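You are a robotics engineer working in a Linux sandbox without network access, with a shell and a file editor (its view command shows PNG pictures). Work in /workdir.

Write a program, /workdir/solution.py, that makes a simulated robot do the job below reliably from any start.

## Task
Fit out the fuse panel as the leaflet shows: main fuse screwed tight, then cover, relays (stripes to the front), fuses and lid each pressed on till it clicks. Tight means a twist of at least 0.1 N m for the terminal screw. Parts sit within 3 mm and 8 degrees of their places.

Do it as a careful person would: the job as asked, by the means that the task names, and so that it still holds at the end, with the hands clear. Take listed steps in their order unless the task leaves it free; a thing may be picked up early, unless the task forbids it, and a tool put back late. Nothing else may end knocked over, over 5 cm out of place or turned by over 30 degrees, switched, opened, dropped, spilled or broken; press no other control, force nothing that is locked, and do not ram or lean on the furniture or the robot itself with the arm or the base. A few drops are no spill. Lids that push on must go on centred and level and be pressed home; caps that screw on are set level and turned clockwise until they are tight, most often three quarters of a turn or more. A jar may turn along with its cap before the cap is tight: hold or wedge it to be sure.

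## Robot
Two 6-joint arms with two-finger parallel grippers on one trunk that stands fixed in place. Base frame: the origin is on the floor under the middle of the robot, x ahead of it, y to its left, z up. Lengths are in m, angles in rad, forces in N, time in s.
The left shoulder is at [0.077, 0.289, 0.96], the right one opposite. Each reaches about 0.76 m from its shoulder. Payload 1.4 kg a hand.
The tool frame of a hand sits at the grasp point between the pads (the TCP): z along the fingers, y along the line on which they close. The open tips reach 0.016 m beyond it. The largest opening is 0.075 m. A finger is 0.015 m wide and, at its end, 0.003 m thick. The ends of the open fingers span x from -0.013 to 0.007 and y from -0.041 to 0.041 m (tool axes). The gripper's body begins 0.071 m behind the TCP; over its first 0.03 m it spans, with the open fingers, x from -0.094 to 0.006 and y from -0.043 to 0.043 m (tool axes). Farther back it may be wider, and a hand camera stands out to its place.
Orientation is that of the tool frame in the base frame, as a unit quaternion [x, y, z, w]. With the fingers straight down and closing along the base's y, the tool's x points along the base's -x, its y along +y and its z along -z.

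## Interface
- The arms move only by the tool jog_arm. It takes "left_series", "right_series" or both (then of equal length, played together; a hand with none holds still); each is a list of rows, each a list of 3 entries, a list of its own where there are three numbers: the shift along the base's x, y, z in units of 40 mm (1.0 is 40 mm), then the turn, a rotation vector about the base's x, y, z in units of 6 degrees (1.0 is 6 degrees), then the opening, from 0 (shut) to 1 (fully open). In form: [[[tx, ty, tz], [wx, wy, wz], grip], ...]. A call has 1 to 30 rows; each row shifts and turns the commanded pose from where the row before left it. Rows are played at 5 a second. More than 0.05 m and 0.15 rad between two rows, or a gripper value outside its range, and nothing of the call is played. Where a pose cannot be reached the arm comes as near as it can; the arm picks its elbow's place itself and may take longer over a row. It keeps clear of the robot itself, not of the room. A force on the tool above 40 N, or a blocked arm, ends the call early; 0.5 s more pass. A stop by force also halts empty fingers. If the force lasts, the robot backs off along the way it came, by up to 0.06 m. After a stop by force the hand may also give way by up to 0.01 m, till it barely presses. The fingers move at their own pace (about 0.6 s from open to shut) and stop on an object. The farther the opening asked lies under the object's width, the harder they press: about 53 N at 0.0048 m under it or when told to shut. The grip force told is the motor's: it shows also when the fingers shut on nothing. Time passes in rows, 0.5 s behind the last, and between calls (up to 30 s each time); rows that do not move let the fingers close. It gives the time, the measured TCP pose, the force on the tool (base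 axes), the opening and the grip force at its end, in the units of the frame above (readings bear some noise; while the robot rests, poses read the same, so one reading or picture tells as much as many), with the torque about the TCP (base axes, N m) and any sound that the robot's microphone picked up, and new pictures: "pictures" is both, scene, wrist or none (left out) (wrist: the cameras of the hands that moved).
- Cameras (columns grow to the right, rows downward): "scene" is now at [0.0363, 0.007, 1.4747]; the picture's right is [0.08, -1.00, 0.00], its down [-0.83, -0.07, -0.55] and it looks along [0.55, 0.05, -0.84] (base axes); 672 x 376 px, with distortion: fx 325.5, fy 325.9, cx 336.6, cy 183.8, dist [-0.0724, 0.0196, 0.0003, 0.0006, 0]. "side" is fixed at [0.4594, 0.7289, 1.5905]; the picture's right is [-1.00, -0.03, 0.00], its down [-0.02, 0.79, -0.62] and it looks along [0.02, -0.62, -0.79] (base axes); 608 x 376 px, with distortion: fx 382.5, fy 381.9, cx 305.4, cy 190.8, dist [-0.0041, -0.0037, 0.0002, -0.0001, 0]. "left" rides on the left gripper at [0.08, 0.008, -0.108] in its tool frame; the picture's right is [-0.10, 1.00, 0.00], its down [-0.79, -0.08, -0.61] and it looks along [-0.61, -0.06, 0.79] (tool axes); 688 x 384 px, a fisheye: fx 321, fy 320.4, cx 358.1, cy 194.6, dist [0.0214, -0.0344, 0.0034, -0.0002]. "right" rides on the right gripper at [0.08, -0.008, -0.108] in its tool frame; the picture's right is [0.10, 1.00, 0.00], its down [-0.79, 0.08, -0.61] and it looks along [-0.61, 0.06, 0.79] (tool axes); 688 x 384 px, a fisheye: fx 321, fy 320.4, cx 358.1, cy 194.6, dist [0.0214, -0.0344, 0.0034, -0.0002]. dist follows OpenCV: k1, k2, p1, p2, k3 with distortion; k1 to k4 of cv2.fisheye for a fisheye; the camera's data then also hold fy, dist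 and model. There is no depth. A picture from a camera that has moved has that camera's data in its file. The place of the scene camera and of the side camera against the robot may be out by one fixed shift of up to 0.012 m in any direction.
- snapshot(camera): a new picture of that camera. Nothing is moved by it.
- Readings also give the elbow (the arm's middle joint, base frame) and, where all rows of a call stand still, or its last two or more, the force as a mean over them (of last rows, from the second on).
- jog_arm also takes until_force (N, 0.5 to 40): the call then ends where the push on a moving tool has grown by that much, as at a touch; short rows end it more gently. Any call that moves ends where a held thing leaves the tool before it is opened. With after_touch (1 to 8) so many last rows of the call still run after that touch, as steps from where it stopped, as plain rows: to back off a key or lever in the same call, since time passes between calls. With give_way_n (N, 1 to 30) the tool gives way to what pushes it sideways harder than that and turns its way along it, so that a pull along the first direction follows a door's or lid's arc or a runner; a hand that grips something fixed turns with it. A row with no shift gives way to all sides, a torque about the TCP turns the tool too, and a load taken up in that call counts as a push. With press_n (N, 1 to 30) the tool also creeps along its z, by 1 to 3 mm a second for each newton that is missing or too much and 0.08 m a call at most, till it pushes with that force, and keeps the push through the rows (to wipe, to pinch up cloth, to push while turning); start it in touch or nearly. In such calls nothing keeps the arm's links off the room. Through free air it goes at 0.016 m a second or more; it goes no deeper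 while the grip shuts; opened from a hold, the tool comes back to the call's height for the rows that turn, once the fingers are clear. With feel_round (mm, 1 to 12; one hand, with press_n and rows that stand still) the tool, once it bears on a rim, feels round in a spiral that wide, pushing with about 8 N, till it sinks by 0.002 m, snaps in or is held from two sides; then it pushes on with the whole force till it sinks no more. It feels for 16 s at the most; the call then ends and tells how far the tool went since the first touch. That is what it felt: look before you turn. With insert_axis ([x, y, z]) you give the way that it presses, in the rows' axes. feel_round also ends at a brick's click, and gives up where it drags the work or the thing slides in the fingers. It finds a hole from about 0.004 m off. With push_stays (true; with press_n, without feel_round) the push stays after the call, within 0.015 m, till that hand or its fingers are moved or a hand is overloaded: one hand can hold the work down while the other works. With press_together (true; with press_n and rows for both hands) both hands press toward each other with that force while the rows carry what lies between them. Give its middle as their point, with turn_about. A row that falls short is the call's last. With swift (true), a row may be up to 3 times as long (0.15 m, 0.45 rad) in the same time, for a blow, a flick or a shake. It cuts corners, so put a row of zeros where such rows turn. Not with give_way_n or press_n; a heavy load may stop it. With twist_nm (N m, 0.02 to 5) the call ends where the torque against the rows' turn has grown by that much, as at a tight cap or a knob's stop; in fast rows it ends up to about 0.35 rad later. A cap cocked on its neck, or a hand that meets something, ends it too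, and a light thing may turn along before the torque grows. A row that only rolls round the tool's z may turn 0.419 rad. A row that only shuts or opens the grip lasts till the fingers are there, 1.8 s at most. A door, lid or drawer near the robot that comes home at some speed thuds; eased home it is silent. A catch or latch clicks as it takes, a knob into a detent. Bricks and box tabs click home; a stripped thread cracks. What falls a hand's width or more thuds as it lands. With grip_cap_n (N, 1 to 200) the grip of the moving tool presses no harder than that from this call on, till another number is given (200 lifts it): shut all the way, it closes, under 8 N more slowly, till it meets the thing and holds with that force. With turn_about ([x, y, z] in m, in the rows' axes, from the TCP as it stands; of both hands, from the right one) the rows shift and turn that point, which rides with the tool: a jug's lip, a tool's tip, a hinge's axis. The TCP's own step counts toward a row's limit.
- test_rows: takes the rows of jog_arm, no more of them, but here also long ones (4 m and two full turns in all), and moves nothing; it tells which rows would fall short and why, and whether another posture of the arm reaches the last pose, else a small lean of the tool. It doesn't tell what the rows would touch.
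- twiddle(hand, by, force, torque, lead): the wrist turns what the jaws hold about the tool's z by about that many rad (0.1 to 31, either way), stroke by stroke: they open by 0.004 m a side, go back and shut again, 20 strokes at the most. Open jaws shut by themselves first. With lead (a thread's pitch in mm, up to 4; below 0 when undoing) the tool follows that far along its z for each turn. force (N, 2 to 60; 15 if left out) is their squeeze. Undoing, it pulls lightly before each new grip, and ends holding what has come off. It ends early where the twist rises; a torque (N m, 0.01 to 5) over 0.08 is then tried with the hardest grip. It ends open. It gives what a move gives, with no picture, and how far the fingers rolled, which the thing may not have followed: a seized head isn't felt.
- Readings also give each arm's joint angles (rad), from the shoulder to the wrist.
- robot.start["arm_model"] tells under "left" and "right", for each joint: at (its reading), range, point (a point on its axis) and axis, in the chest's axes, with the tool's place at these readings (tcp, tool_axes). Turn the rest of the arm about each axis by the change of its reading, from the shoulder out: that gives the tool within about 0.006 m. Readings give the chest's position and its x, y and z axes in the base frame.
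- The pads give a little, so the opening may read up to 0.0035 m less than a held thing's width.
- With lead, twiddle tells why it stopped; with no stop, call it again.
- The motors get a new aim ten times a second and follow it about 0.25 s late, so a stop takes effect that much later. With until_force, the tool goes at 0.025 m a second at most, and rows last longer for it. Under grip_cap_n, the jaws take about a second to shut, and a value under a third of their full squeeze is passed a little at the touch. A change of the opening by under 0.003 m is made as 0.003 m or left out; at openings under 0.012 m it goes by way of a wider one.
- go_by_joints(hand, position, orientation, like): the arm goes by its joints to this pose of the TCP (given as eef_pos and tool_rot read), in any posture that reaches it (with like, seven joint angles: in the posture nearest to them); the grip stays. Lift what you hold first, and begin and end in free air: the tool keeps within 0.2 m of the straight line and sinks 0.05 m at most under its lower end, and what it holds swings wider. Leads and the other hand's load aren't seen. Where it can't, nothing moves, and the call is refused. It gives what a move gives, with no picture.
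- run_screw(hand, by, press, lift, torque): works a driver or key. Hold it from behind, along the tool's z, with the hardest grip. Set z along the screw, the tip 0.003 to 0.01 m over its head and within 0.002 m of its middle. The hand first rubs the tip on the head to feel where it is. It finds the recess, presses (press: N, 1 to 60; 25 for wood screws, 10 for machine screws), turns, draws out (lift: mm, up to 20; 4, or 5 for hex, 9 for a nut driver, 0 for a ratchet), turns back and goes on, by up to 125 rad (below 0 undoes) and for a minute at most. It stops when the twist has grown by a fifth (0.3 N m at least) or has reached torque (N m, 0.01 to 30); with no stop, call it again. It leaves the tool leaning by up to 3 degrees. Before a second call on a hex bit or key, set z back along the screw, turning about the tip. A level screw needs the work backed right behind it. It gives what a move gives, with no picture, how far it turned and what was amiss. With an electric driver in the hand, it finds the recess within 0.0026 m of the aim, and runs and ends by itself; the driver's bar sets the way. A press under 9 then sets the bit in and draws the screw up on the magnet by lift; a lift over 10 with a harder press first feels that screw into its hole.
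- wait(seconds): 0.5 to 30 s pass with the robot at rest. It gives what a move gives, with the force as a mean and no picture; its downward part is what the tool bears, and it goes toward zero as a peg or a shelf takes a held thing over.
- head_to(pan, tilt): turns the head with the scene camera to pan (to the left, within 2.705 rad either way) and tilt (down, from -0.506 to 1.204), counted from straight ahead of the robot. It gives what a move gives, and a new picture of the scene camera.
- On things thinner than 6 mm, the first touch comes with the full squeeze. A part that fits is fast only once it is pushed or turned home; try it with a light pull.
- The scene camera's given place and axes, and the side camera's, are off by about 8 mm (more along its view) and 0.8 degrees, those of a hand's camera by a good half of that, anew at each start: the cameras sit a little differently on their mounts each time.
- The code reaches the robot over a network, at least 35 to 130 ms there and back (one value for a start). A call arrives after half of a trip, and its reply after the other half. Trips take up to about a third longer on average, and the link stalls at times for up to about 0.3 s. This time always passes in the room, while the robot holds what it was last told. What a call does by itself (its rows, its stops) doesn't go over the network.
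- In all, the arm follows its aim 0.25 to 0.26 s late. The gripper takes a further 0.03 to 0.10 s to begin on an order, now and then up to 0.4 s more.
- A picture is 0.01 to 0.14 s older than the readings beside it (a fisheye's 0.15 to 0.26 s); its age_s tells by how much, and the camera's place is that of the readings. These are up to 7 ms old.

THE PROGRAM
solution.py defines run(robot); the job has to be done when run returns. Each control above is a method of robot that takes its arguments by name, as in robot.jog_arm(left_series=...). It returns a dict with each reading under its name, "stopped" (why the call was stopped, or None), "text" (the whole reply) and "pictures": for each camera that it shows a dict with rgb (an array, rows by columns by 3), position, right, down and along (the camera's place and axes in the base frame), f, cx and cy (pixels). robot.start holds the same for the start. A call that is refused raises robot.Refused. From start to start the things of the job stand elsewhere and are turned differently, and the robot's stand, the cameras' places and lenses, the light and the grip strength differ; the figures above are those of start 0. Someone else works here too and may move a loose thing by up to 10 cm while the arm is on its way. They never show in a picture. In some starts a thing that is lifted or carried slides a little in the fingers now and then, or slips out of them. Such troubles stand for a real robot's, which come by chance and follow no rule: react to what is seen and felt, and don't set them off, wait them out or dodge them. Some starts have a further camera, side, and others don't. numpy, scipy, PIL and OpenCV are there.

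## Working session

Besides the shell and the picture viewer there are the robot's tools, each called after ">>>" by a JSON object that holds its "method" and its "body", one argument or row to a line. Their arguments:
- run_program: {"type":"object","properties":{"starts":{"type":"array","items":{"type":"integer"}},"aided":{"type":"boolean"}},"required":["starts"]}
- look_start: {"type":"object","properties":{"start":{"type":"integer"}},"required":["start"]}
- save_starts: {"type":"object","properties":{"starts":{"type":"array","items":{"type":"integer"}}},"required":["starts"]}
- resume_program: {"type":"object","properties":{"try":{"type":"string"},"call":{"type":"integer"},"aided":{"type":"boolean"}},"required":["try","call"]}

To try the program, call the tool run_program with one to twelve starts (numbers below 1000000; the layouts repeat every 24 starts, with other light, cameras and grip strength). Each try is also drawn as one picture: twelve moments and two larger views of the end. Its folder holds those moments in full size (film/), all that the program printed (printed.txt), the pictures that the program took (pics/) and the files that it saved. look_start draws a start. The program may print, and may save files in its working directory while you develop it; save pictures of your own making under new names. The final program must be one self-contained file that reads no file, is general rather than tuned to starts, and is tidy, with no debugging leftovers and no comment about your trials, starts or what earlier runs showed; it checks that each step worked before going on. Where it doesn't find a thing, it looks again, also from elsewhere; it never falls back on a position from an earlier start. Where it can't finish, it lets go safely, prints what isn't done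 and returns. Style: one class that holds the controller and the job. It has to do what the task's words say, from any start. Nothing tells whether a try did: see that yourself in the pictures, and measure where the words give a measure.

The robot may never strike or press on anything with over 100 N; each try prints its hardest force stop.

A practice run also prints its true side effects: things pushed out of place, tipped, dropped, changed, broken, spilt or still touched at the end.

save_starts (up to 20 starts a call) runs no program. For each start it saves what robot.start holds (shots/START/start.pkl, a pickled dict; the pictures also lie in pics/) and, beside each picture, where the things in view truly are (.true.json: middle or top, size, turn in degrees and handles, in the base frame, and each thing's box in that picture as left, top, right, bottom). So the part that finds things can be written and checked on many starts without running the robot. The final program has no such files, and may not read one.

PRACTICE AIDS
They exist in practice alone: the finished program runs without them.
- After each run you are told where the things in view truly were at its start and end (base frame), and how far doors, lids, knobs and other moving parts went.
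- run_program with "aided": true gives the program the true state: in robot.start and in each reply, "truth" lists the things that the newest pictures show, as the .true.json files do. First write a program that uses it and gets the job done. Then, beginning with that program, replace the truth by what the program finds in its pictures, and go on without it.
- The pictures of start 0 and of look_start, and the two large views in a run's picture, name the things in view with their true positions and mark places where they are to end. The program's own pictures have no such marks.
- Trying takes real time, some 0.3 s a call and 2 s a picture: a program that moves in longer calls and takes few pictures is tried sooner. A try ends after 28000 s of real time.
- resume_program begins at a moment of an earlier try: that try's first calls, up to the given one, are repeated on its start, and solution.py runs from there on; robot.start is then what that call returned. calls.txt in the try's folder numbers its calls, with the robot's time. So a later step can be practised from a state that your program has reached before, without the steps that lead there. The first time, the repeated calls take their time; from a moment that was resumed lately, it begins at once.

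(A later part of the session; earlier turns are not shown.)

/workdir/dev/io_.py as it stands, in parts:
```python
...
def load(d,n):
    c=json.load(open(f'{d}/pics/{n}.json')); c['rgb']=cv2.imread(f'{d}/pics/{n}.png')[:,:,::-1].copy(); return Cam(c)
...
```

View /workdir/tmp/a.png

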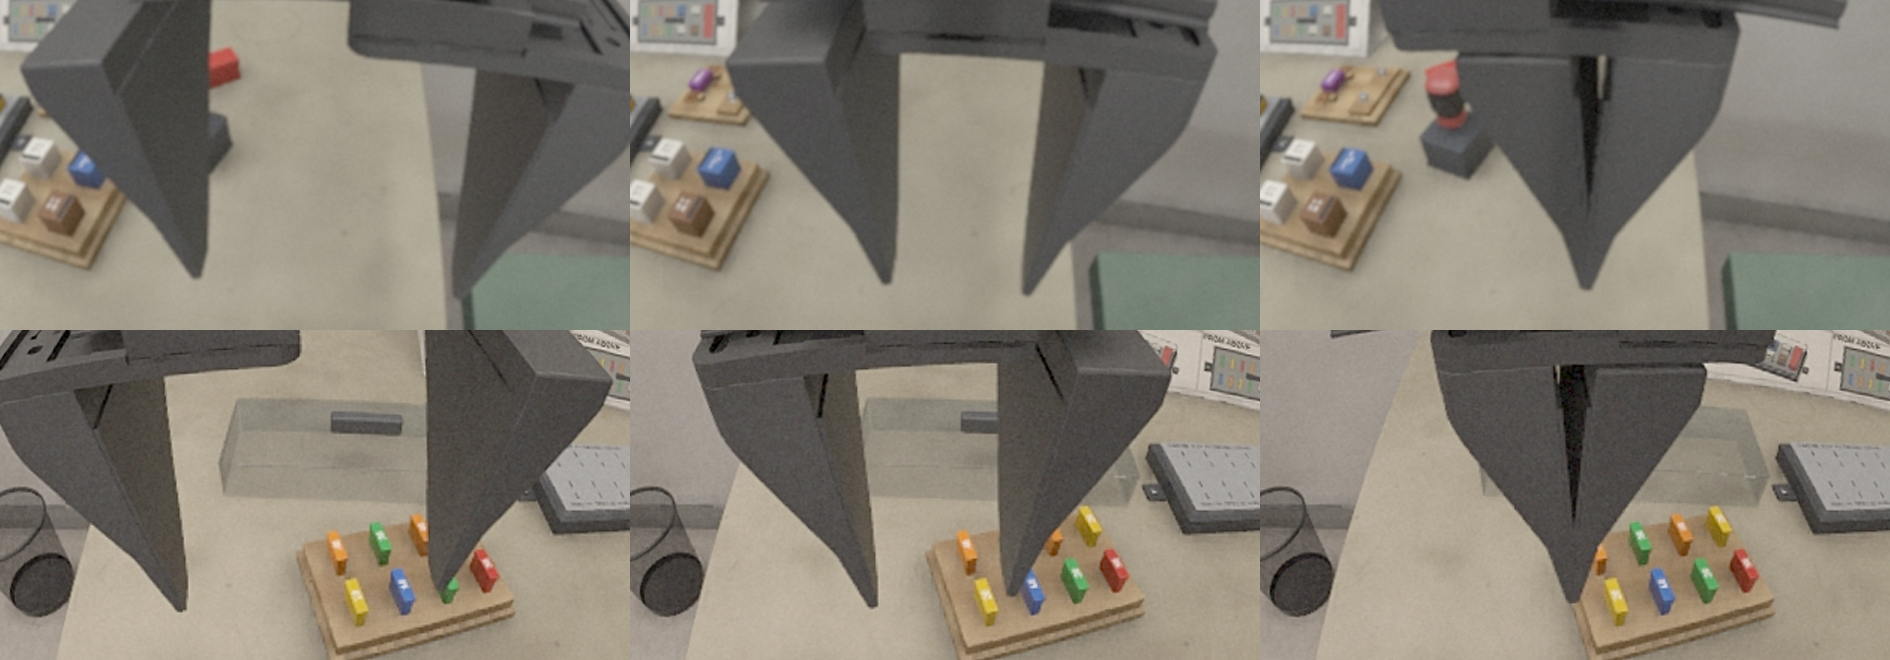

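```bash
cd /workdir; ls; ls dev tmp runs; cat dev/core.py
```

```text
dev
pics
runs
shots
solution.py
start0
tmp
dev:
__pycache__
arm.py
core.py
io_.py
kin.py
viz.py

runs:
003_start1
004_start1
005_start16
006_start1
006_start10
006_start16
007_start16

tmp:
S.npy
a.png
all.py
ba.py
ba2.py
ba3.py
ba4.py
ba5.py
m_scene0.png
m_scene1.png
m_side0.png
m_side1.png
mm.png
mm.py
mont.py
o0.png
o1.png
obs.pkl
obs2.pkl
obs3.pkl
out.txt
ov.py
t1.py
t2.py
t3.py
t4.py
t5.py
t6.py
tags.py
z.png
z.py
from types import SimpleNamespace

import cv2
import numpy as np
from scipy.spatial.transform import Rotation

MM = 1e-3
DEG = np.pi / 180
TABLE = 0.740
SIDE = {"right": 1, "left": -1}


# ---------------------------------------------------------------- rigid motions
def turn(vector):
    return cv2.Rodrigues(np.asarray(vector, float))[0]


def frame(position=(0, 0, 0), rotation=None):
    pose = np.eye(4)
    pose[:3, 3] = position
    if rotation is not None:
        pose[:3, :3] = rotation
    return pose


def flat(x=0.0, y=0.0, z=0.0, yaw=0.0):
    return frame((x, y, z), turn((0, 0, yaw)))


def inverse(pose):
    return frame(-pose[:3, :3].T @ pose[:3, 3], pose[:3, :3].T)


def carry(pose, points):
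    return np.asarray(points, float) @ pose[:3, :3].T + pose[:3, 3]


def yaw_of(pose):
    return np.arctan2(pose[1, 0] - pose[0, 1], pose[0, 0] + pose[1, 1])


def wrap(angle, period=2 * np.pi):
    return (angle + period / 2) % period - period / 2


def nudged(pose, step):
    """The pose shifted by step[:3] and turned about its own origin by step[3:], in base axes."""
    return frame(pose[:3, 3] + step[:3], turn(step[3:]) @ pose[:3, :3])


def gap(start, end):
    """The step that nudges start into end."""
    rotation = Rotation.from_matrix(end[:3, :3] @ start[:3, :3].T).as_rotvec()
    return np.r_[end[:3, 3] - start[:3, 3], rotation]


def leaning(position, yaw=0.0, tilt=0.0):
    """A tool pose with a level closing line whose fingers lean by tilt toward the heading yaw."""
    return frame(position, turn((0, 0, yaw)) @ turn((0, np.pi - tilt, 0)))


# ---------------------------------------------------------------- the arm
UPPER_ARM, FOREARM, FOREARM_BEND, WRIST = 0.264, 0.25224, 0.2402, 0.0739
SHOULDER_OUT, TCP_IN_WRIST = 0.02, np.array([0.0442, 0.0, 0.1664])
JOINT_LOW = np.array([-2.5, -1.5, 0.42, -1.45, 0.1, -2.0])
JOINT_HIGH = np.array([2.9, 2.0, 3.0, 1.45, 3.04, 2.0])


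def arm_base(hand):
    return np.array([0.06, -0.3 * SIDE[hand], 0.96])


def arm_chain(hand, q):
    """The tool pose, and a point and the axis of each of the six joints."""
    side = SIDE[hand]
    swing = turn((0, 0, side * q[0]))
    pitches = np.array([q[1], q[1] + q[2] - FOREARM_BEND, q[1] + q[2] + q[3]])
    links = np.c_[np.sin(pitches), np.zeros(3), np.cos(pitches)] * [[UPPER_ARM], [FOREARM], [WRIST]]
    points = np.cumsum(np.vstack([(0, 0, 0), (SHOULDER_OUT, 0, 0), links, (0, 0, 0)]), axis=0)
    points = points @ swing.T + arm_base(hand)
    wrist = swing @ turn((0, pitches[2], 0))
    tool = wrist @ turn((side * (q[4] - np.pi / 2), 0, 0)) @ turn((0, 0, side * q[5]))
    axes = np.array([(0, 0, side), *[swing[:, 1]] * 3, side * wrist[:, 0], side * tool[:, 2]])
    return frame(points[5] + tool @ TCP_IN_WRIST, tool), points, axes


def arm_joints(hand, pose):
    """The joint angles for a tool pose. Beyond the arm's reach the elbow's angle falls under its limit."""
    side = SIDE[hand]
    wrist = pose[:3, 3] - pose[:3, :3] @ TCP_IN_WRIST - arm_base(hand)
    swing = np.arctan2(wrist[1], wrist[0])
    tool = turn((0, 0, -swing)) @ pose[:3, :3]
    pitch = np.arctan2(tool[0, 2], tool[2, 2]) % (2 * np.pi)
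    out = np.hypot(wrist[0], wrist[1]) - SHOULDER_OUT - WRIST * np.sin(pitch)
    up = wrist[2] - WRIST * np.cos(pitch)
    cosine = (out ** 2 + up ** 2 - UPPER_ARM ** 2 - FOREARM ** 2) / (2 * UPPER_ARM * FOREARM)
    bend = np.arccos(np.clip(cosine, -1, 1)) - max(cosine - 1, 0)
    shoulder = np.arctan2(out, up) - np.arctan2(FOREARM * np.sin(bend), UPPER_ARM + FOREARM * np.cos(bend))
    elbow = bend + FOREARM_BEND
    return np.array([side * swing, shoulder, elbow, pitch - shoulder - elbow,
                     np.pi / 2 - side * np.arcsin(np.clip(tool[1, 2], -1, 1)),
                     side * np.arctan2(tool[1, 0], tool[1, 1])])


def joint_margin(hand, pose):
    """How far, in rad, the joint that is nearest to its limit is from it."""
    q = arm_joints(hand, pose)
    return min((q - JOINT_LOW).min(), (JOINT_HIGH - q).min())


def gravity_torques(pose, points, axes):
    centres = np.array([(points[1] + points[2]) / 2, (points[2] + points[3]) / 2, (points[3] + points[4]) / 2,
                        points[4], points[5] + 0.07 * pose[:3, 2]])
    masses = np.triu(np.tile([1.4, 1.0, 0.45, 0.4, 0.7], (6, 1)), -1)
    levers = masses @ centres - masses.sum(1)[:, None] * points
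    return 9.81 * (levers[:, 0] * axes[:, 1] - levers[:, 1] * axes[:, 0])


# What may be amiss between an arm's readings and its true pose: the shift and turn of its foot,
# the zero of each joint, and the sag of each joint per N m.
ARM_DOUBT = np.r_[[15 * MM] * 3, 0.3 * DEG, 0.3 * DEG, 1.0 * DEG,
                  np.array([1.0, 1.0, 1.0, 2.5, 2.0, 1.5]) * DEG, 1e-6, 0.001, 0.002, 0.008, 0.02, 1e-6]
ARM_GUESS = np.r_[np.zeros(12), 0, 0.0005, 0.0005, 0.008, 0.02, 0]


def true_tool(hand, read, errors):
    q = arm_joints(hand, read)
    pose, points, axes = arm_chain(hand, q)
    bent = arm_chain(hand, q + errors[6:12] + errors[12:18] * gravity_torques(pose, points, axes))[0]
    foot = frame(arm_base(hand))
    return nudged(foot, errors[:6]) @ inverse(foot) @ bent @ inverse(pose) @ read


# ---------------------------------------------------------------- cameras
def make_view(picture):
    axes = np.array([picture["right"], picture["down"], picture["along"]], float).T
    left, _, right = np.linalg.svd(axes)
    return SimpleNamespace(rgb=picture["rgb"].astype(np.float32), pose=frame(picture["position"], left @ right),
                           focal=np.array([picture["f"], picture["fy"]]), dist=np.array(picture["dist"], float),
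                           centre=np.array([picture["cx"], picture["cy"]]), fisheye=picture["model"] == "fisheye",
                           blockers=[])


def project(view, points):
    local = (points - view.pose[:3, 3]) @ view.pose[:3, :3]
    k = view.dist
    radius = np.hypot(local[..., 0], local[..., 1]) + 1e-12
    if view.fisheye:
        angle = np.minimum(np.arctan2(radius, local[..., 2]), 1.5)
        square = angle ** 2
        scale = angle * (1 + square * (k[0] + square * (k[1] + square * (k[2] + square * k[3])))) / radius
    else:
        tangent = np.minimum(radius / np.maximum(local[..., 2], 1e-6), 2.0)
        square = tangent ** 2
        scale = tangent * (1 + square * (k[0] + square * (k[1] + square * k[4]))) / radius
    return local[..., :2] * scale[..., None] * view.focal + view.centre


def in_picture(view, pixels, border=4):
    size = np.array(view.rgb.shape[1::-1])
    inside = np.all((pixels > border) & (pixels < size - 1 - border), axis=-1)
    if view.fisheye:
        inside &= np.linalg.norm((pixels - view.centre) / view.focal, axis=-1) < 0.98
    return inside


def sample(image, pixels):
    pixels = pixels.astype(np.float32)
    return cv2.remap(image, pixels[..., 0], pixels[..., 1], cv2.INTER_LINEAR, borderMode=cv2.BORDER_REPLICATE)


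# ---------------------------------------------------------------- models made of boxes
def box(x, y, z):
    """Corner to corner, from ranges in mm; a single number is a width about zero."""
    return np.array([(-v / 2, v / 2) if np.isscalar(v) else v for v in (x, y, z)], float).T * MM


def solid(pose, corners):
    """A box as the planes [normal, offset] that bound it."""
    normals = np.vstack([-pose[:3, :3].T, pose[:3, :3].T])
    return np.c_[normals, np.r_[-corners[0], corners[1]] + normals @ pose[:3, 3]]


def hidden(eye, points, solids, slack=0.6 * MM):
    """Which points lie behind one of the convex solids, seen from eye."""
    rays = points - eye
    end = 1 - slack / np.linalg.norm(rays, axis=1)
    covered = np.zeros(len(points), bool)
    for planes in solids:
        speed = rays @ planes[:, :3].T
        when = (planes[:, 3] - planes[:, :3] @ eye) / np.where(np.abs(speed) < 1e-12, 1e-12, speed)
        enter = np.where(speed < 0, when, 0).max(1)
        leave = np.where(speed >= 0, when, np.inf).min(1)
        covered |= (enter < leave) & (enter < end)
    return covered


def line_marks(start, end, inward=(0, 0, 0), step=2 * MM, trim=0.8 * MM):
    """Rows of [point, tangent, direction to the darker side or zeros] along an edge."""
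    length = np.linalg.norm(end - start)
    tangent = (end - start) / length
    count = int(np.clip((length - 2 * trim) / step, 1, 24))
    along = trim + (np.arange(count) + 0.5) / count * (length - 2 * trim)
    return np.c_[start + along[:, None] * tangent, np.tile(np.r_[tangent, inward], (count, 1))]


def box_marks(corners, foot=True):
    marks = []
    for axis in range(3):
        for first in (0, 1):
            for second in (0, 1):
                start = corners[0].copy()
                start[(axis + 1) % 3] = corners[first, (axis + 1) % 3]
                start[(axis + 2) % 3] = corners[second, (axis + 2) % 3]
                end = start.copy()
                end[axis] = corners[1, axis]
                if foot or end[2] > corners[0, 2]:
                    marks.append(line_marks(start, end))
    return np.vstack(marks)


def patch_marks(corners, dark=1):
    """The rim of a level rectangle that is darker (or, with -1, lighter) than what is round it."""
    (x0, y0, _), (x1, y1, z) = corners
    rim = np.array([(x0, y0, z), (x1, y0, z), (x1, y1, z), (x0, y1, z)])
    inward = dark * np.array([(0, 1, 0), (-1, 0, 0), (0, -1, 0), (1, 0, 0)])
    return np.vstack([line_marks(rim[i], rim[(i + 1) % 4], inward[i], trim=0.5 * MM) for i in range(4)])


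def ring_marks(x, y, z, radius, dark=1, count=12):
    angles = np.arange(count) * 2 * np.pi / count
    out = np.c_[np.cos(angles), np.sin(angles), np.zeros(count)]
    return np.c_[(np.array([x, y, z]) + radius * out) * MM, np.cross((0, 0, 1), out), -dark * out]


def model(boxes=(), marks=(), plain=()):
    """Boxes whose edges show, further marks, and boxes that only hide things."""
    rows = [box_marks(corners) for corners in boxes] + list(marks)
    return SimpleNamespace(marks=np.vstack(rows), boxes=[(np.eye(4), corners) for corners in (*boxes, *plain)])


def joined(*placed):
    """One model from (pose, model) pairs."""
    marks = [np.c_[carry(pose, part.marks[:, :3]), part.marks[:, 3:6] @ pose[:3, :3].T,
                   part.marks[:, 6:] @ pose[:3, :3].T] for pose, part in placed]
    boxes = [(pose @ inner, corners) for pose, part in placed for inner, corners in part.boxes]
    return SimpleNamespace(marks=np.vstack(marks), boxes=boxes)


def solids_of(part, pose, shrink=0.0):
    return [solid(pose @ inner, corners + [[shrink], [-shrink]]) for inner, corners in part.boxes]


def visible_marks(view, part, pose, blockers=()):
    points = carry(pose, part.marks[:, :3])
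    shown = in_picture(view, project(view, points))
    solids = solids_of(part, pose, 0.1 * MM) + list(view.blockers) + list(blockers)
    shown[shown] = ~hidden(view.pose[:3, 3], points[shown], solids)
    return part.marks[shown]


def edge_profiles(view, marks, pose, reach):
    """Across each mark: its pixel, its normal in the picture, and how much like an edge each half pixel is."""
    points = carry(pose, marks[:, :3])
    pixels = project(view, points)
    along = project(view, points + 1e-4 * marks[:, 3:6] @ pose[:3, :3].T) - pixels
    along /= np.linalg.norm(along, axis=1)[:, None] + 1e-12
    normals = along[:, ::-1] * [1, -1]
    darker = np.sign(((project(view, points + 1e-4 * marks[:, 6:] @ pose[:3, :3].T) - pixels) * normals).sum(1))
    offsets = np.arange(-2 * reach - 2, 2 * reach + 3) / 2
    line = pixels[:, None] + offsets[:, None] * normals[:, None]
    colours = sum(sample(view.rgb, line + shift * along[:, None]) for shift in (-1.2, 0, 1.2)) / 3
    change = (colours[:, 4:] - colours[:, :-4]) / (0.5 * (colours[:, 4:] + colours[:, :-4]).mean(2)[..., None] + 25)
    strength = np.where(darker[:, None] == 0, np.sqrt((change ** 2).mean(2)),
                        np.maximum(-darker[:, None] * change.mean(2), 0))
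    return pixels, normals, offsets[2:-2], strength


def pixel_slopes(view, marks, pose, normals):
    """How each mark moves along its normal with each of the six components of a nudge."""
    points = carry(pose, marks[:, :3])
    pixels = project(view, points)
    slopes = np.stack([((project(view, points + 1e-5 * axis) - pixels) * normals).sum(1) / 1e-5
                       for axis in np.eye(3)], axis=1)
    return np.c_[slopes, np.cross(points - pose[:3, 3], slopes)]


def fit_edges(view, part, prior, doubt, blockers=(), start=None, reaches=(5, 4, 3, 2, 2)):
    """The pose near prior (doubt: its 6 x 6 covariance) at which the model's edges lie on the picture's."""
    pose = prior if start is None else start
    stiffness = np.linalg.inv(doubt)
    result = SimpleNamespace(pose=pose, match=0.0, count=0, information=np.zeros((6, 6)))
    for reach in reaches:
        marks = visible_marks(view, part, pose, blockers)
        if len(marks) < 6:
            return result
        _, normals, offsets, strength = edge_profiles(view, marks, pose, reach)
        peaks = (strength[:, 1:-1] >= strength[:, :-2]) & (strength[:, 1:-1] > strength[:, 2:])
        liking = peaks * np.sqrt(strength[:, 1:-1]) * np.exp(-0.5 * (offsets[1:-1] / (0.8 * reach)) ** 2)
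        best, rows = liking.argmax(1) + 1, np.arange(len(marks))
        before, top, after = (strength[rows, best + k] for k in (-1, 0, 1))
        found = offsets[best] + 0.25 * (before - after) / np.minimum(before - 2 * top + after, -1e-9)
        trust = peaks.any(1) * np.clip((top - 0.03) / 0.12, 0, 1)
        slopes = pixel_slopes(view, marks, pose, normals)
        step, off_prior = np.zeros(6), gap(pose, prior)
        for width in (reach, reach / 2, reach / 4, reach / 4):
            weights = trust / (1 + ((found - slopes @ step) / width) ** 2) ** 2
            information = slopes.T @ (slopes * weights[:, None])
            step = np.linalg.solve(information + stiffness, slopes.T @ (weights * found) + stiffness @ off_prior)
        pose = nudged(pose, step)
        agree = (trust > 0.15) & (np.abs(found - slopes @ step) < 0.8)
        result = SimpleNamespace(pose=pose, match=agree.mean(), count=int(agree.sum()), information=information)
    return result
```

```bash
cd /workdir; cat dev/viz.py dev/arm.py dev/kin.py; cat solution.py; cat tmp/tags.py
```

```text
from core import *
import pickle, json
def up(view,k=2.0,gain=1.2):
    return np.ascontiguousarray(np.clip(cv2.resize(view.rgb,None,fx=k,fy=k,interpolation=cv2.INTER_CUBIC)*gain,0,255).astype(np.uint8))
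def draw(im,view,part,pose,k=2.0,col=(0,255,0),blockers=()):
    m=visible_marks(view,part,pose,blockers)
    for u in project(view,carry(pose,m[:,:3])):
        cv2.circle(im,tuple(int(round(v*16)) for v in (u+.5)*k-.5),int(16*max(1,k/3.5)),col,-1,cv2.LINE_AA,4)
    return im
def zoom(view,point,half=60,k=4,parts=(),gain=1.2,halfy=None):
    im=up(view,k,gain)
    for a in parts: draw(im,view,a[0],a[1],k,*a[2:])
    u=(project(view,np.array(point,float))*k).astype(int); h=int(half*k); hy=int((halfy or half)*k)
    u=np.clip(u,0,np.array(im.shape[1::-1]))
    im=cv2.copyMakeBorder(im,hy,hy,h,h,0)[u[1]:u[1]+2*hy,u[0]:u[0]+2*h]
    return np.ascontiguousarray(im[::-1,::-1] if view.fisheye else im)
def sheet(ims,cols,path='tmp/a.png',labels=None):
    ims=[np.ascontiguousarray(i) for i in ims]
    if labels:
        for im,l in zip(ims,labels): cv2.putText(im,str(l),(4,16),0,0.5,(255,255,0),1,cv2.LINE_AA)
    while len(ims)%cols: ims.append(ims[0]*0)
    cv2.imwrite(path,np.vstack([np.hstack(ims[i:i+cols]) for i in range(0,len(ims),cols)])[:,:,::-1])
def ortho(view,pose,z,size,res):
    a=np.arange(size[0]/2,-size[0]/2,-res); b=np.arange(size[1]/2,-size[1]/2,-res)
    A,B=np.meshgrid(a,b,indexing='ij')
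    return sample(view.rgb,project(view,carry(pose,np.stack([A,B,A*0+z],-1))))
def grid(im,size,res,step=0.005):
    im=np.ascontiguousarray(np.clip(im,0,255).astype(np.uint8))
    for a in np.arange(-0.2,0.2001,step):
        for b in np.arange(-0.2,0.2001,step):
            big=abs(a/step/4-round(a/step/4))<.01 and abs(b/step/4-round(b/step/4))<.01
            cv2.circle(im,(int(round((size[1]/2-b)/res)),int(round((size[0]/2-a)/res))),2 if big else 0,(255,0,0) if abs(a)+abs(b)<1e-6 else (0,255,255),-1)
    return im
import numpy as np, pickle
from kin import *
class Ctl:
    def __init__(s,robot):
        s.robot=robot; s.r=robot.start; s.log=[]
        s.cmd={h:[np.array(s.r[h+'_eef_pos']),Rot.from_quat(s.r[h+'_tool_rot']).as_matrix()] for h in('left','right')}
        s.g={'left':1.0,'right':1.0}
    def meas(s,h): return np.array(s.r[h+'_eef_pos']),Rot.from_quat(s.r[h+'_tool_rot']).as_matrix()
    def move(s,h,p=None,R=None,g=None,pic=None,hold=2,step=0.03,wstep=0.12,tag='',**kw):
        p0,R0=s.cmd[h]
        p=p0 if p is None else np.array(p,float); R=R0 if R is None else R
        if g is not None: s.g[h]=g
        g=s.g[h]
        d=p-p0; w=Rot.from_matrix(R@R0.T).as_rotvec()
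        n=max(1,int(np.ceil(max(np.linalg.norm(d)/step,np.linalg.norm(w)/wstep))))
        bad=[i for i in range(1,n+1) if not ok(h,p0+d*i/n,Rot.from_rotvec(w*i/n).as_matrix()@R0)]
        if bad: s.say('  !! not ok rows',bad,'of',n)
        rows=[[list(d/n/0.04),list(w/n/np.radians(6)),g]]*n+[[[0,0,0],[0,0,0],g]]*hold
        while rows:
            k={h+'_series':rows[:30]}; rows=rows[30:]
            if pic and not rows: k['pictures']=pic
            r=s.r=s.robot.jog_arm(**k,**kw)
        s.cmd[h]=[p,R]
        s.rep(h,tag)
        return r
    def rep(s,h,tag=''):
        r=s.r; p,R=s.cmd[h]; pm,Rm=s.meas(h)
        extra=[l for l in r['text'].split('\n') if not l.startswith(('left_','right_','chest','head','t:','truth')) and 'joints allow' not in l]
        s.say(len(s.log),tag,h,'t',r['t'],'cmd',np.round(p,4),'err mm',np.round((pm-p)*1e3,1),'deg',np.round(np.degrees(Rot.from_matrix(Rm@R.T).as_rotvec()),2),'F',r.get(h+'_mean force',r[h+'_contact_force']),'op',r[h+'_opening'],r[h+'_finger_force'],r['stopped'] or '',extra or '')
        s.log.append(dict(r,cmd=(p.copy(),R.copy()),hand=h,tag=tag))
    def save(s): pickle.dump(s.log,open('log.pkl','wb'))
def jmove(s,h,p,R,pic=None,hold=2,tag=''):
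    """joint-space path"""
    p0,R0=s.cmd[h]; q0,_=ik(h,p0,R0); q1,_=ik(h,p,R)
    n=2
    while True:
        P=[(p0,R0)]+[fk(h,q0+(q1-q0)*i/n) for i in range(1,n)]+[(np.array(p,float),R)]
        ds=[b[0]-a[0] for a,b in zip(P,P[1:])]; ws=[Rot.from_matrix(b[1]@a[1].T).as_rotvec() for a,b in zip(P,P[1:])]
        if max(map(np.linalg.norm,ds))<0.035 and max(map(np.linalg.norm,ws))<0.13: break
        n+=1
    g=s.g[h]
    rows=[[list(d/0.04),list(w/np.radians(6)),g] for d,w in zip(ds,ws)]+[[[0,0,0],[0,0,0],g]]*hold
    while rows:
        k={h+'_series':rows[:30]}; rows=rows[30:]
        if pic and not rows: k['pictures']=pic
        s.r=s.robot.jog_arm(**k)
    s.cmd[h]=[np.array(p,float),R]; s.rep(h,tag)
    return s.r
Ctl.jmove=jmove
def say(s,*a):
    with open('dbg.txt','a') as f: print(*a,file=f)
Ctl.say=say
import numpy as np, cv2
from scipy.spatial.transform import Rotation as Rot
DOWN=np.array([[-1,0,0],[0,1,0],[0,0,-1.]])
def Rx(a): a=np.radians(a); c,s=np.cos(a),np.sin(a); return np.array([[1,0,0],[0,c,-s],[0,s,c]])
def Ry(a): a=np.radians(a); c,s=np.cos(a),np.sin(a); return np.array([[c,0,s],[0,1,0],[-s,0,c]])
def Rz(a): a=np.radians(a); c,s=np.cos(a),np.sin(a); return np.array([[c,-s,0],[s,c,0],[0,0,1]])
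def expm(w): return cv2.Rodrigues(np.asarray(w,float))[0]
def logm(R): return Rot.from_matrix(R).as_rotvec()
L1,L2,OFF,L3,L4=0.264,0.25224,0.2402,0.0739,0.1664
BASE={'left':np.array([0.06,0.3,0.96]),'right':np.array([0.06,-0.3,0.96])}
def fk(h,q):
    s=1 if h=='right' else -1
    q1,q2,_,q4,q5,q6,q7=q
    Rb=Rz(np.degrees(s*q1))
    d=lambda a:np.array([np.sin(a),0,np.cos(a)])
    a=q2+q4+q5
    w=np.array([0.02,0,0])+L1*d(q2)+L2*d(q2+q4-OFF)+L3*d(a)
    R=Rb@Ry(np.degrees(a))@Rx(np.degrees(s*(q6-np.pi/2)))@Rz(np.degrees(s*q7))
    return BASE[h]+Rb@w+L4*R[:,2]+0.0442*R[:,0],R
def ik(h,p,R):
    s=1 if h=='right' else -1
    w=np.asarray(p)-L4*R[:,2]-0.0442*R[:,0]-BASE[h]
    phi=np.arctan2(w[1],w[0]); Rb=Rz(np.degrees(phi))
    M=Rb.T@R; w=Rb.T@w
    a,b,c=Rot.from_matrix(M).as_euler('YXZ')
    a%=2*np.pi
    r=w[0]-0.02-L3*np.sin(a); z=w[2]-L3*np.cos(a)
    D=np.hypot(r,z)
    cs=(D*D-L1*L1-L2*L2)/(2*L1*L2)
    bend=np.arccos(np.clip(cs,-1,1))
    q2=np.arctan2(r,z)-np.arctan2(L2*np.sin(bend),L1+L2*np.cos(bend))
    q4=bend+OFF
    return np.array([s*phi,q2,0,q4,a-q2-q4,np.pi/2+s*b,s*c]),D
class Cam:
    def __init__(s,c):
        s.p=np.array(c['position'],float); s.R=np.array([c['right'],c['down'],c['along']],float).T
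        u,_,v=np.linalg.svd(s.R); s.R=u@v
        s.K=np.array([[c['f'],0,c['cx']],[0,c['fy'],c['cy']],[0,0,1]]); s.d=np.array(c['dist'],float); s.fish=c['model']=='fisheye'
        s.rgb=c.get('rgb')
    def pix(s,Q):
        Q=np.asarray(Q,float); x=Q[...,0]/Q[...,2]; y=Q[...,1]/Q[...,2]; d=s.d
        if s.fish:
            r=np.hypot(Q[...,0],Q[...,1])+1e-12; t=np.arctan2(r,Q[...,2]); t2=t*t
            k=t*(1+t2*(d[0]+t2*(d[1]+t2*(d[2]+t2*d[3]))))/r; x=Q[...,0]*k; y=Q[...,1]*k
        else:
            r2=x*x+y*y; k=1+r2*(d[0]+r2*(d[1]+r2*d[4]))
            x,y=x*k+2*d[2]*x*y+d[3]*(r2+2*x*x),y*k+d[2]*(r2+2*y*y)+2*d[3]*x*y
        return np.stack([s.K[0,0]*x+s.K[0,2],s.K[1,1]*y+s.K[1,2]],-1)
    def proj(s,P): return s.pix((np.asarray(P,float)-s.p)@s.R)
    def ray(s,uv):
        uv=np.asarray(uv,float).reshape(-1,1,2)
        n=(cv2.fisheye.undistortPoints(uv,s.K,s.d) if s.fish else cv2.undistortPoints(uv,s.K,s.d)).reshape(-1,2)
        v=np.c_[n,np.ones(len(n))]@s.R.T
        return v/np.linalg.norm(v,axis=1)[:,None]
    def plane(s,uv,z):
        v=s.ray(uv); return s.p+v*((z-s.p[2])/v[:,2])[:,None]
    def ortho(s,c,z,size,res,yaw=0):
        # top view: up = +x(yaw), left = +y(yaw)
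        nx,ny=int(size[0]/res),int(size[1]/res)
        a=(nx/2-.5-np.arange(nx))*res; b=(ny/2-.5-np.arange(ny))*res
        A,B=np.meshgrid(a,b,indexing='ij'); cs,sn=np.cos(np.radians(yaw)),np.sin(np.radians(yaw))
        P=np.stack([c[0]+cs*A-sn*B,c[1]+sn*A+cs*B,np.full_like(A,z)],-1)
        uv=s.proj(P).astype(np.float32)
        return cv2.remap(s.rgb,uv[...,0],uv[...,1],cv2.INTER_CUBIC)

LO=np.array([-2.58,-1.53,-1,0.45,-1.46,0.1,-2.0]); HI=np.array([3.0,2.0,1,3.0,1.46,3.04,2.0])
def ok(h,p,R):
    q,D=ik(h,p,R)
    return D<0.513 and np.all(q>=LO) and np.all(q<=HI)
def pose(yaw,tilt): return Rz(yaw)@Ry(-tilt)@DOWN
import sys; sys.path.insert(0,'/workdir/dev')
from arm import *
def run(robot):
    c=Ctl(robot); m=c.move
    rng=np.random.default_rng(2)
    park={'left':([0.27,0.45,0.97],DOWN),'right':([0.27,-0.45,0.97],DOWN)}
    def views(h,C,n,tag,zs,dy=0.03):
        sg=1 if h=='right' else -1
        k=0
        while k<n:
            p=np.array([C[0]+rng.uniform(-0.02,0.04),C[1]+rng.uniform(-dy,dy),rng.choice(zs)])
            R=pose(sg*rng.uniform(-50,80),rng.uniform(0,40))
            if not ok(h,p,R) or (p+R@[0.08,0,-0.108])[2]<0.86: continue
            c.jmove(h,p,R,pic='wrist',tag=tag); k+=1
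        c.jmove(h,[C[0],C[1],0.93],pose(0,30))
    try:
        for h in park: c.jmove(h,*park[h])
        c.jmove('left',[0.40,0.07,0.93],pose(0,0))
        c.jmove('right',[0.40,-0.12,0.93],pose(90,40))
        c.jmove('right',[0.40,-0.03,0.93],pose(90,45),pic='both',tag='mutual')
        m('left',g=0,hold=5); m('right',pic='wrist',tag='mutual')
        m('right',[0.40,0.0,0.92],pic='wrist',tag='mutual')
        m('right',[0.34,-0.05,1.0],pic='wrist',tag='mutual')
        m('right',[0.40,-0.12,0.93])
        c.jmove('left',*park['left'])
        m('right',g=0,hold=5)
        views('right',(0.46,-0.06),7,'cal',[0.82,0.84,0.88])
        views('right',(0.585,-0.21),9,'mf',[0.80,0.81,0.83])
        views('right',(0.571,-0.374),4,'cover',[0.81,0.83])
        c.jmove('right',[0.36,-0.22,0.95],pose(0,10))
        views('right',(0.342,-0.23),6,'relay',[0.83,0.85])
        c.jmove('right',*park['right'])
        c.jmove('left',[0.40,0.15,0.93],pose(0,15))
        views('left',(0.46,0.08),7,'cal',[0.82,0.84,0.88])
        views('left',(0.416,0.315),6,'fuse',[0.82,0.85])
        views('left',(0.555,0.327),6,'lid',[0.85,0.9])
    finally: c.save()
import sys,pickle,cv2,numpy as np
# tags.py dir scale cols tag [i j ...]
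L=pickle.load(open(sys.argv[1]+'/log.pkl','rb')); k=float(sys.argv[2]); cols=int(sys.argv[3]); ims=[]
sel=[(i,r) for i,r in enumerate(L) if r['tag'] in sys.argv[4].split(',') and r.get('pictures')]
if len(sys.argv)>5: sel=[sel[int(i)] for i in sys.argv[5:]]
for i,r in sel:
    im=r['pictures'][r['hand']]['rgb'][::-1,::-1,::-1]
    im=cv2.resize(im,None,fx=k,fy=k,interpolation=cv2.INTER_CUBIC); im=np.clip(im*1.25,0,255).astype(np.uint8)
    cv2.putText(im,f"{i} {r['tag']}",(5,20),0,0.6,(0,255,255),2); ims.append(im)
while len(ims)%cols: ims.append(ims[0]*0)
cv2.imwrite('tmp/mm.png',np.vstack([np.hstack(ims[i:i+cols]) for i in range(0,len(ims),cols)]))
```

```bash
cd /workdir; python tmp/tags.py runs/007_start16 1.0 2 mf 0 1 2 3 4 5; python - <<'E'
import pickle
L=pickle.load(open('runs/007_start16/log.pkl','rb'))
seen={}
for r in L:
    for t in r.get('truth') or []:
        seen[t['name']]=t
for k,v in seen.items(): print(k,v)
E
```

```text
main fuse {'name': 'main fuse', 'centre': [0.581, -0.187, 0.763], 'size': [0.019, 0.068, 0.015], 'yaw': -81.0, 'tilt': 0, 'foot_top_z': [0.756, 0.771]}
green fuse {'name': 'green fuse', 'centre': [0.391, 0.297, 0.771], 'size': [0.009, 0.029, 0.034], 'yaw': -91.0, 'tilt': 0, 'foot_top_z': [0.753, 0.788]}
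yellow fuse {'name': 'yellow fuse', 'centre': [0.439, 0.26, 0.771], 'size': [0.009, 0.029, 0.034], 'yaw': -91.0, 'tilt': 0, 'foot_top_z': [0.753, 0.788]}
red fuse {'name': 'red fuse', 'centre': [0.391, 0.261, 0.771], 'size': [0.009, 0.029, 0.034], 'yaw': -91.0, 'tilt': 0, 'foot_top_z': [0.753, 0.788]}
orange fuse {'name': 'orange fuse', 'centre': [0.441, 0.368, 0.771], 'size': [0.009, 0.029, 0.034], 'yaw': -91.0, 'tilt': 0, 'foot_top_z': [0.753, 0.788]}
blue fuse {'name': 'blue fuse', 'centre': [0.392, 0.333, 0.771], 'size': [0.009, 0.029, 0.034], 'yaw': -91.0, 'tilt': 0, 'foot_top_z': [0.753, 0.788]}
blue relay {'name': 'blue relay', 'centre': [0.372, -0.259, 0.773], 'size': [0.028, 0.028, 0.037], 'yaw': -172.0, 'tilt': 0, 'foot_top_z': [0.755, 0.792]}
white relay {'name': 'white relay', 'centre': [0.363, -0.199, 0.773], 'size': [0.028, 0.028, 0.037], 'yaw': -82.0, 'tilt': 0, 'foot_top_z': [0.755, 0.792]}
brown relay {'name': 'brown relay', 'centre': [0.32, -0.266, 0.773], 'size': [0.028, 0.028, 0.037], 'yaw': 8.0, 'tilt': 0, 'foot_top_z': [0.755, 0.792]}
terminal screw {'name': 'terminal screw', 'centre': [0.611, -0.241, 0.76], 'size': [0.011, 0.011, 0.016], 'yaw': -81.0, 'tilt': 0, 'foot_top_z': [0.752, 0.768]}
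terminal cover {'name': 'terminal cover', 'centre': [0.571, -0.374, 0.755], 'size': [0.029, 0.081, 0.03], 'yaw': 52.0, 'tilt': 0, 'foot_top_z': [0.74, 0.769]}
fuse panel lid {'name': 'fuse panel lid', 'centre': [0.555, 0.327, 0.772], 'size': [0.275, 0.111, 0.064], 'yaw': -95.0, 'tilt': 0, 'foot_top_z': [0.74, 0.804]}
```

View /workdir/tmp/mm.png

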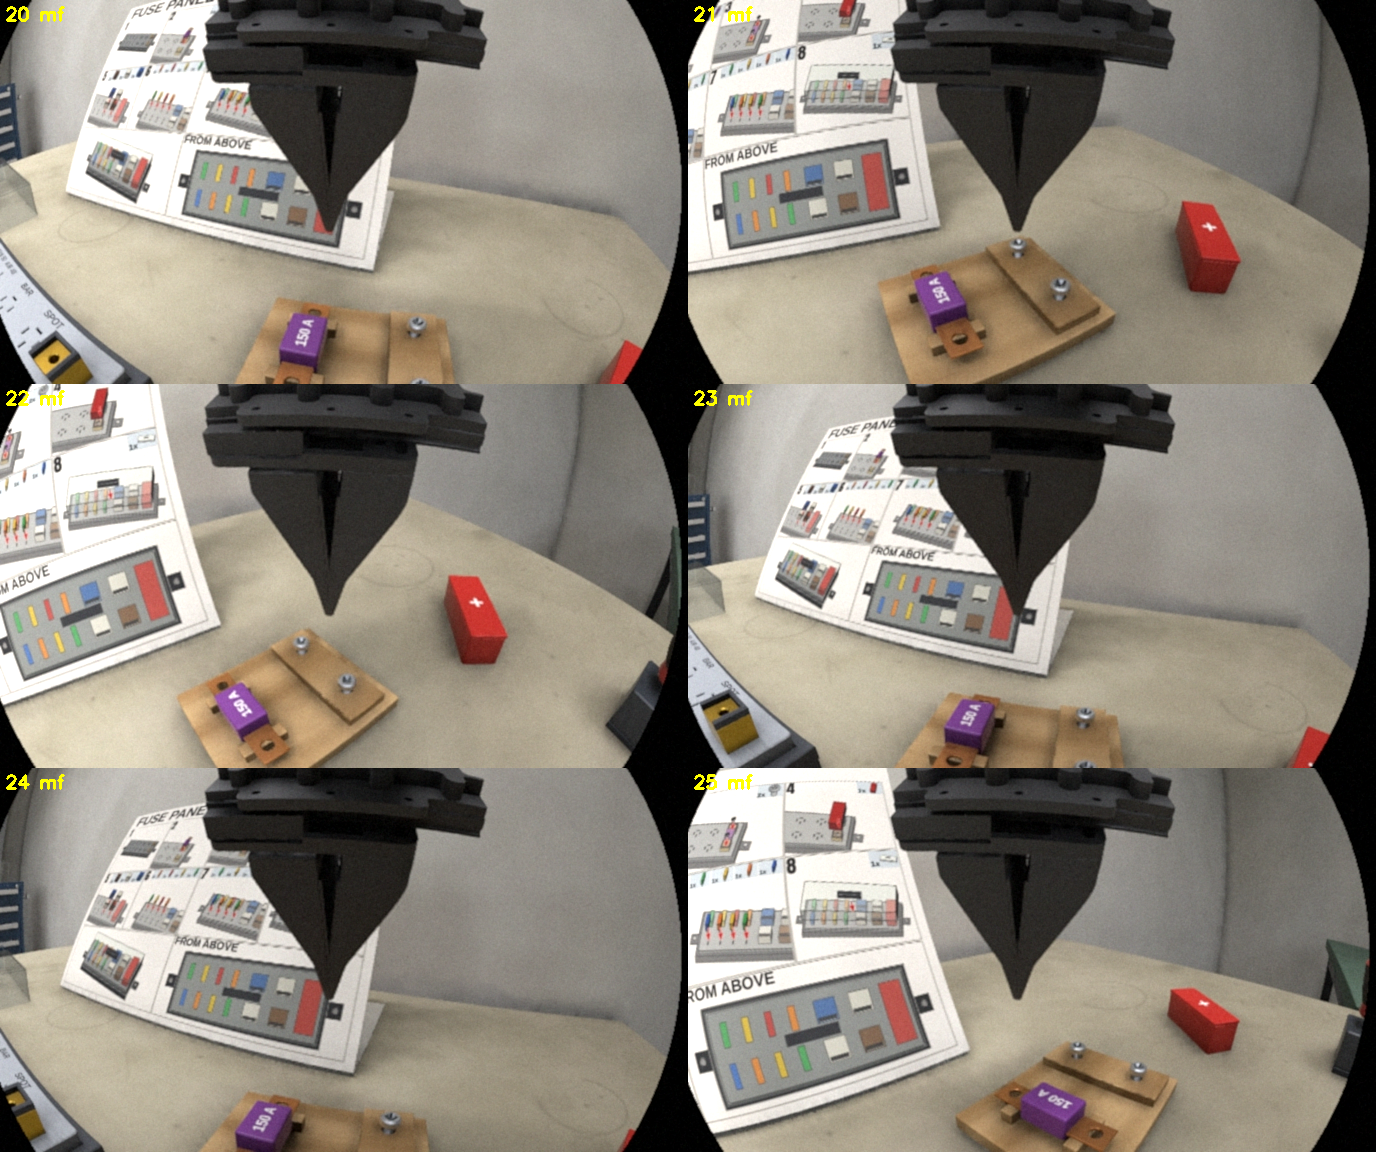

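View /workdir/start0/pics/000_scene.png

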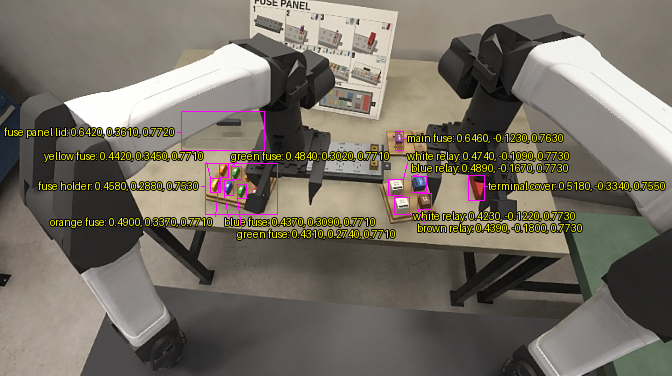

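```bash
cd /workdir; python tmp/tags.py runs/007_start16 1.0 2 relay 0 1 2 3 4 5; cp tmp/mm.png tmp/m1.png;  python tmp/tags.py runs/007_start16 1.0 2 fuse 0 1 2 3 4 5; cp tmp/mm.png tmp/m2.png; python tmp/tags.py runs/007_start16 1.0 2 lid 0 1 2 3 4 5; cp tmp/mm.png tmp/m3.png
```

```text
(no output)
```

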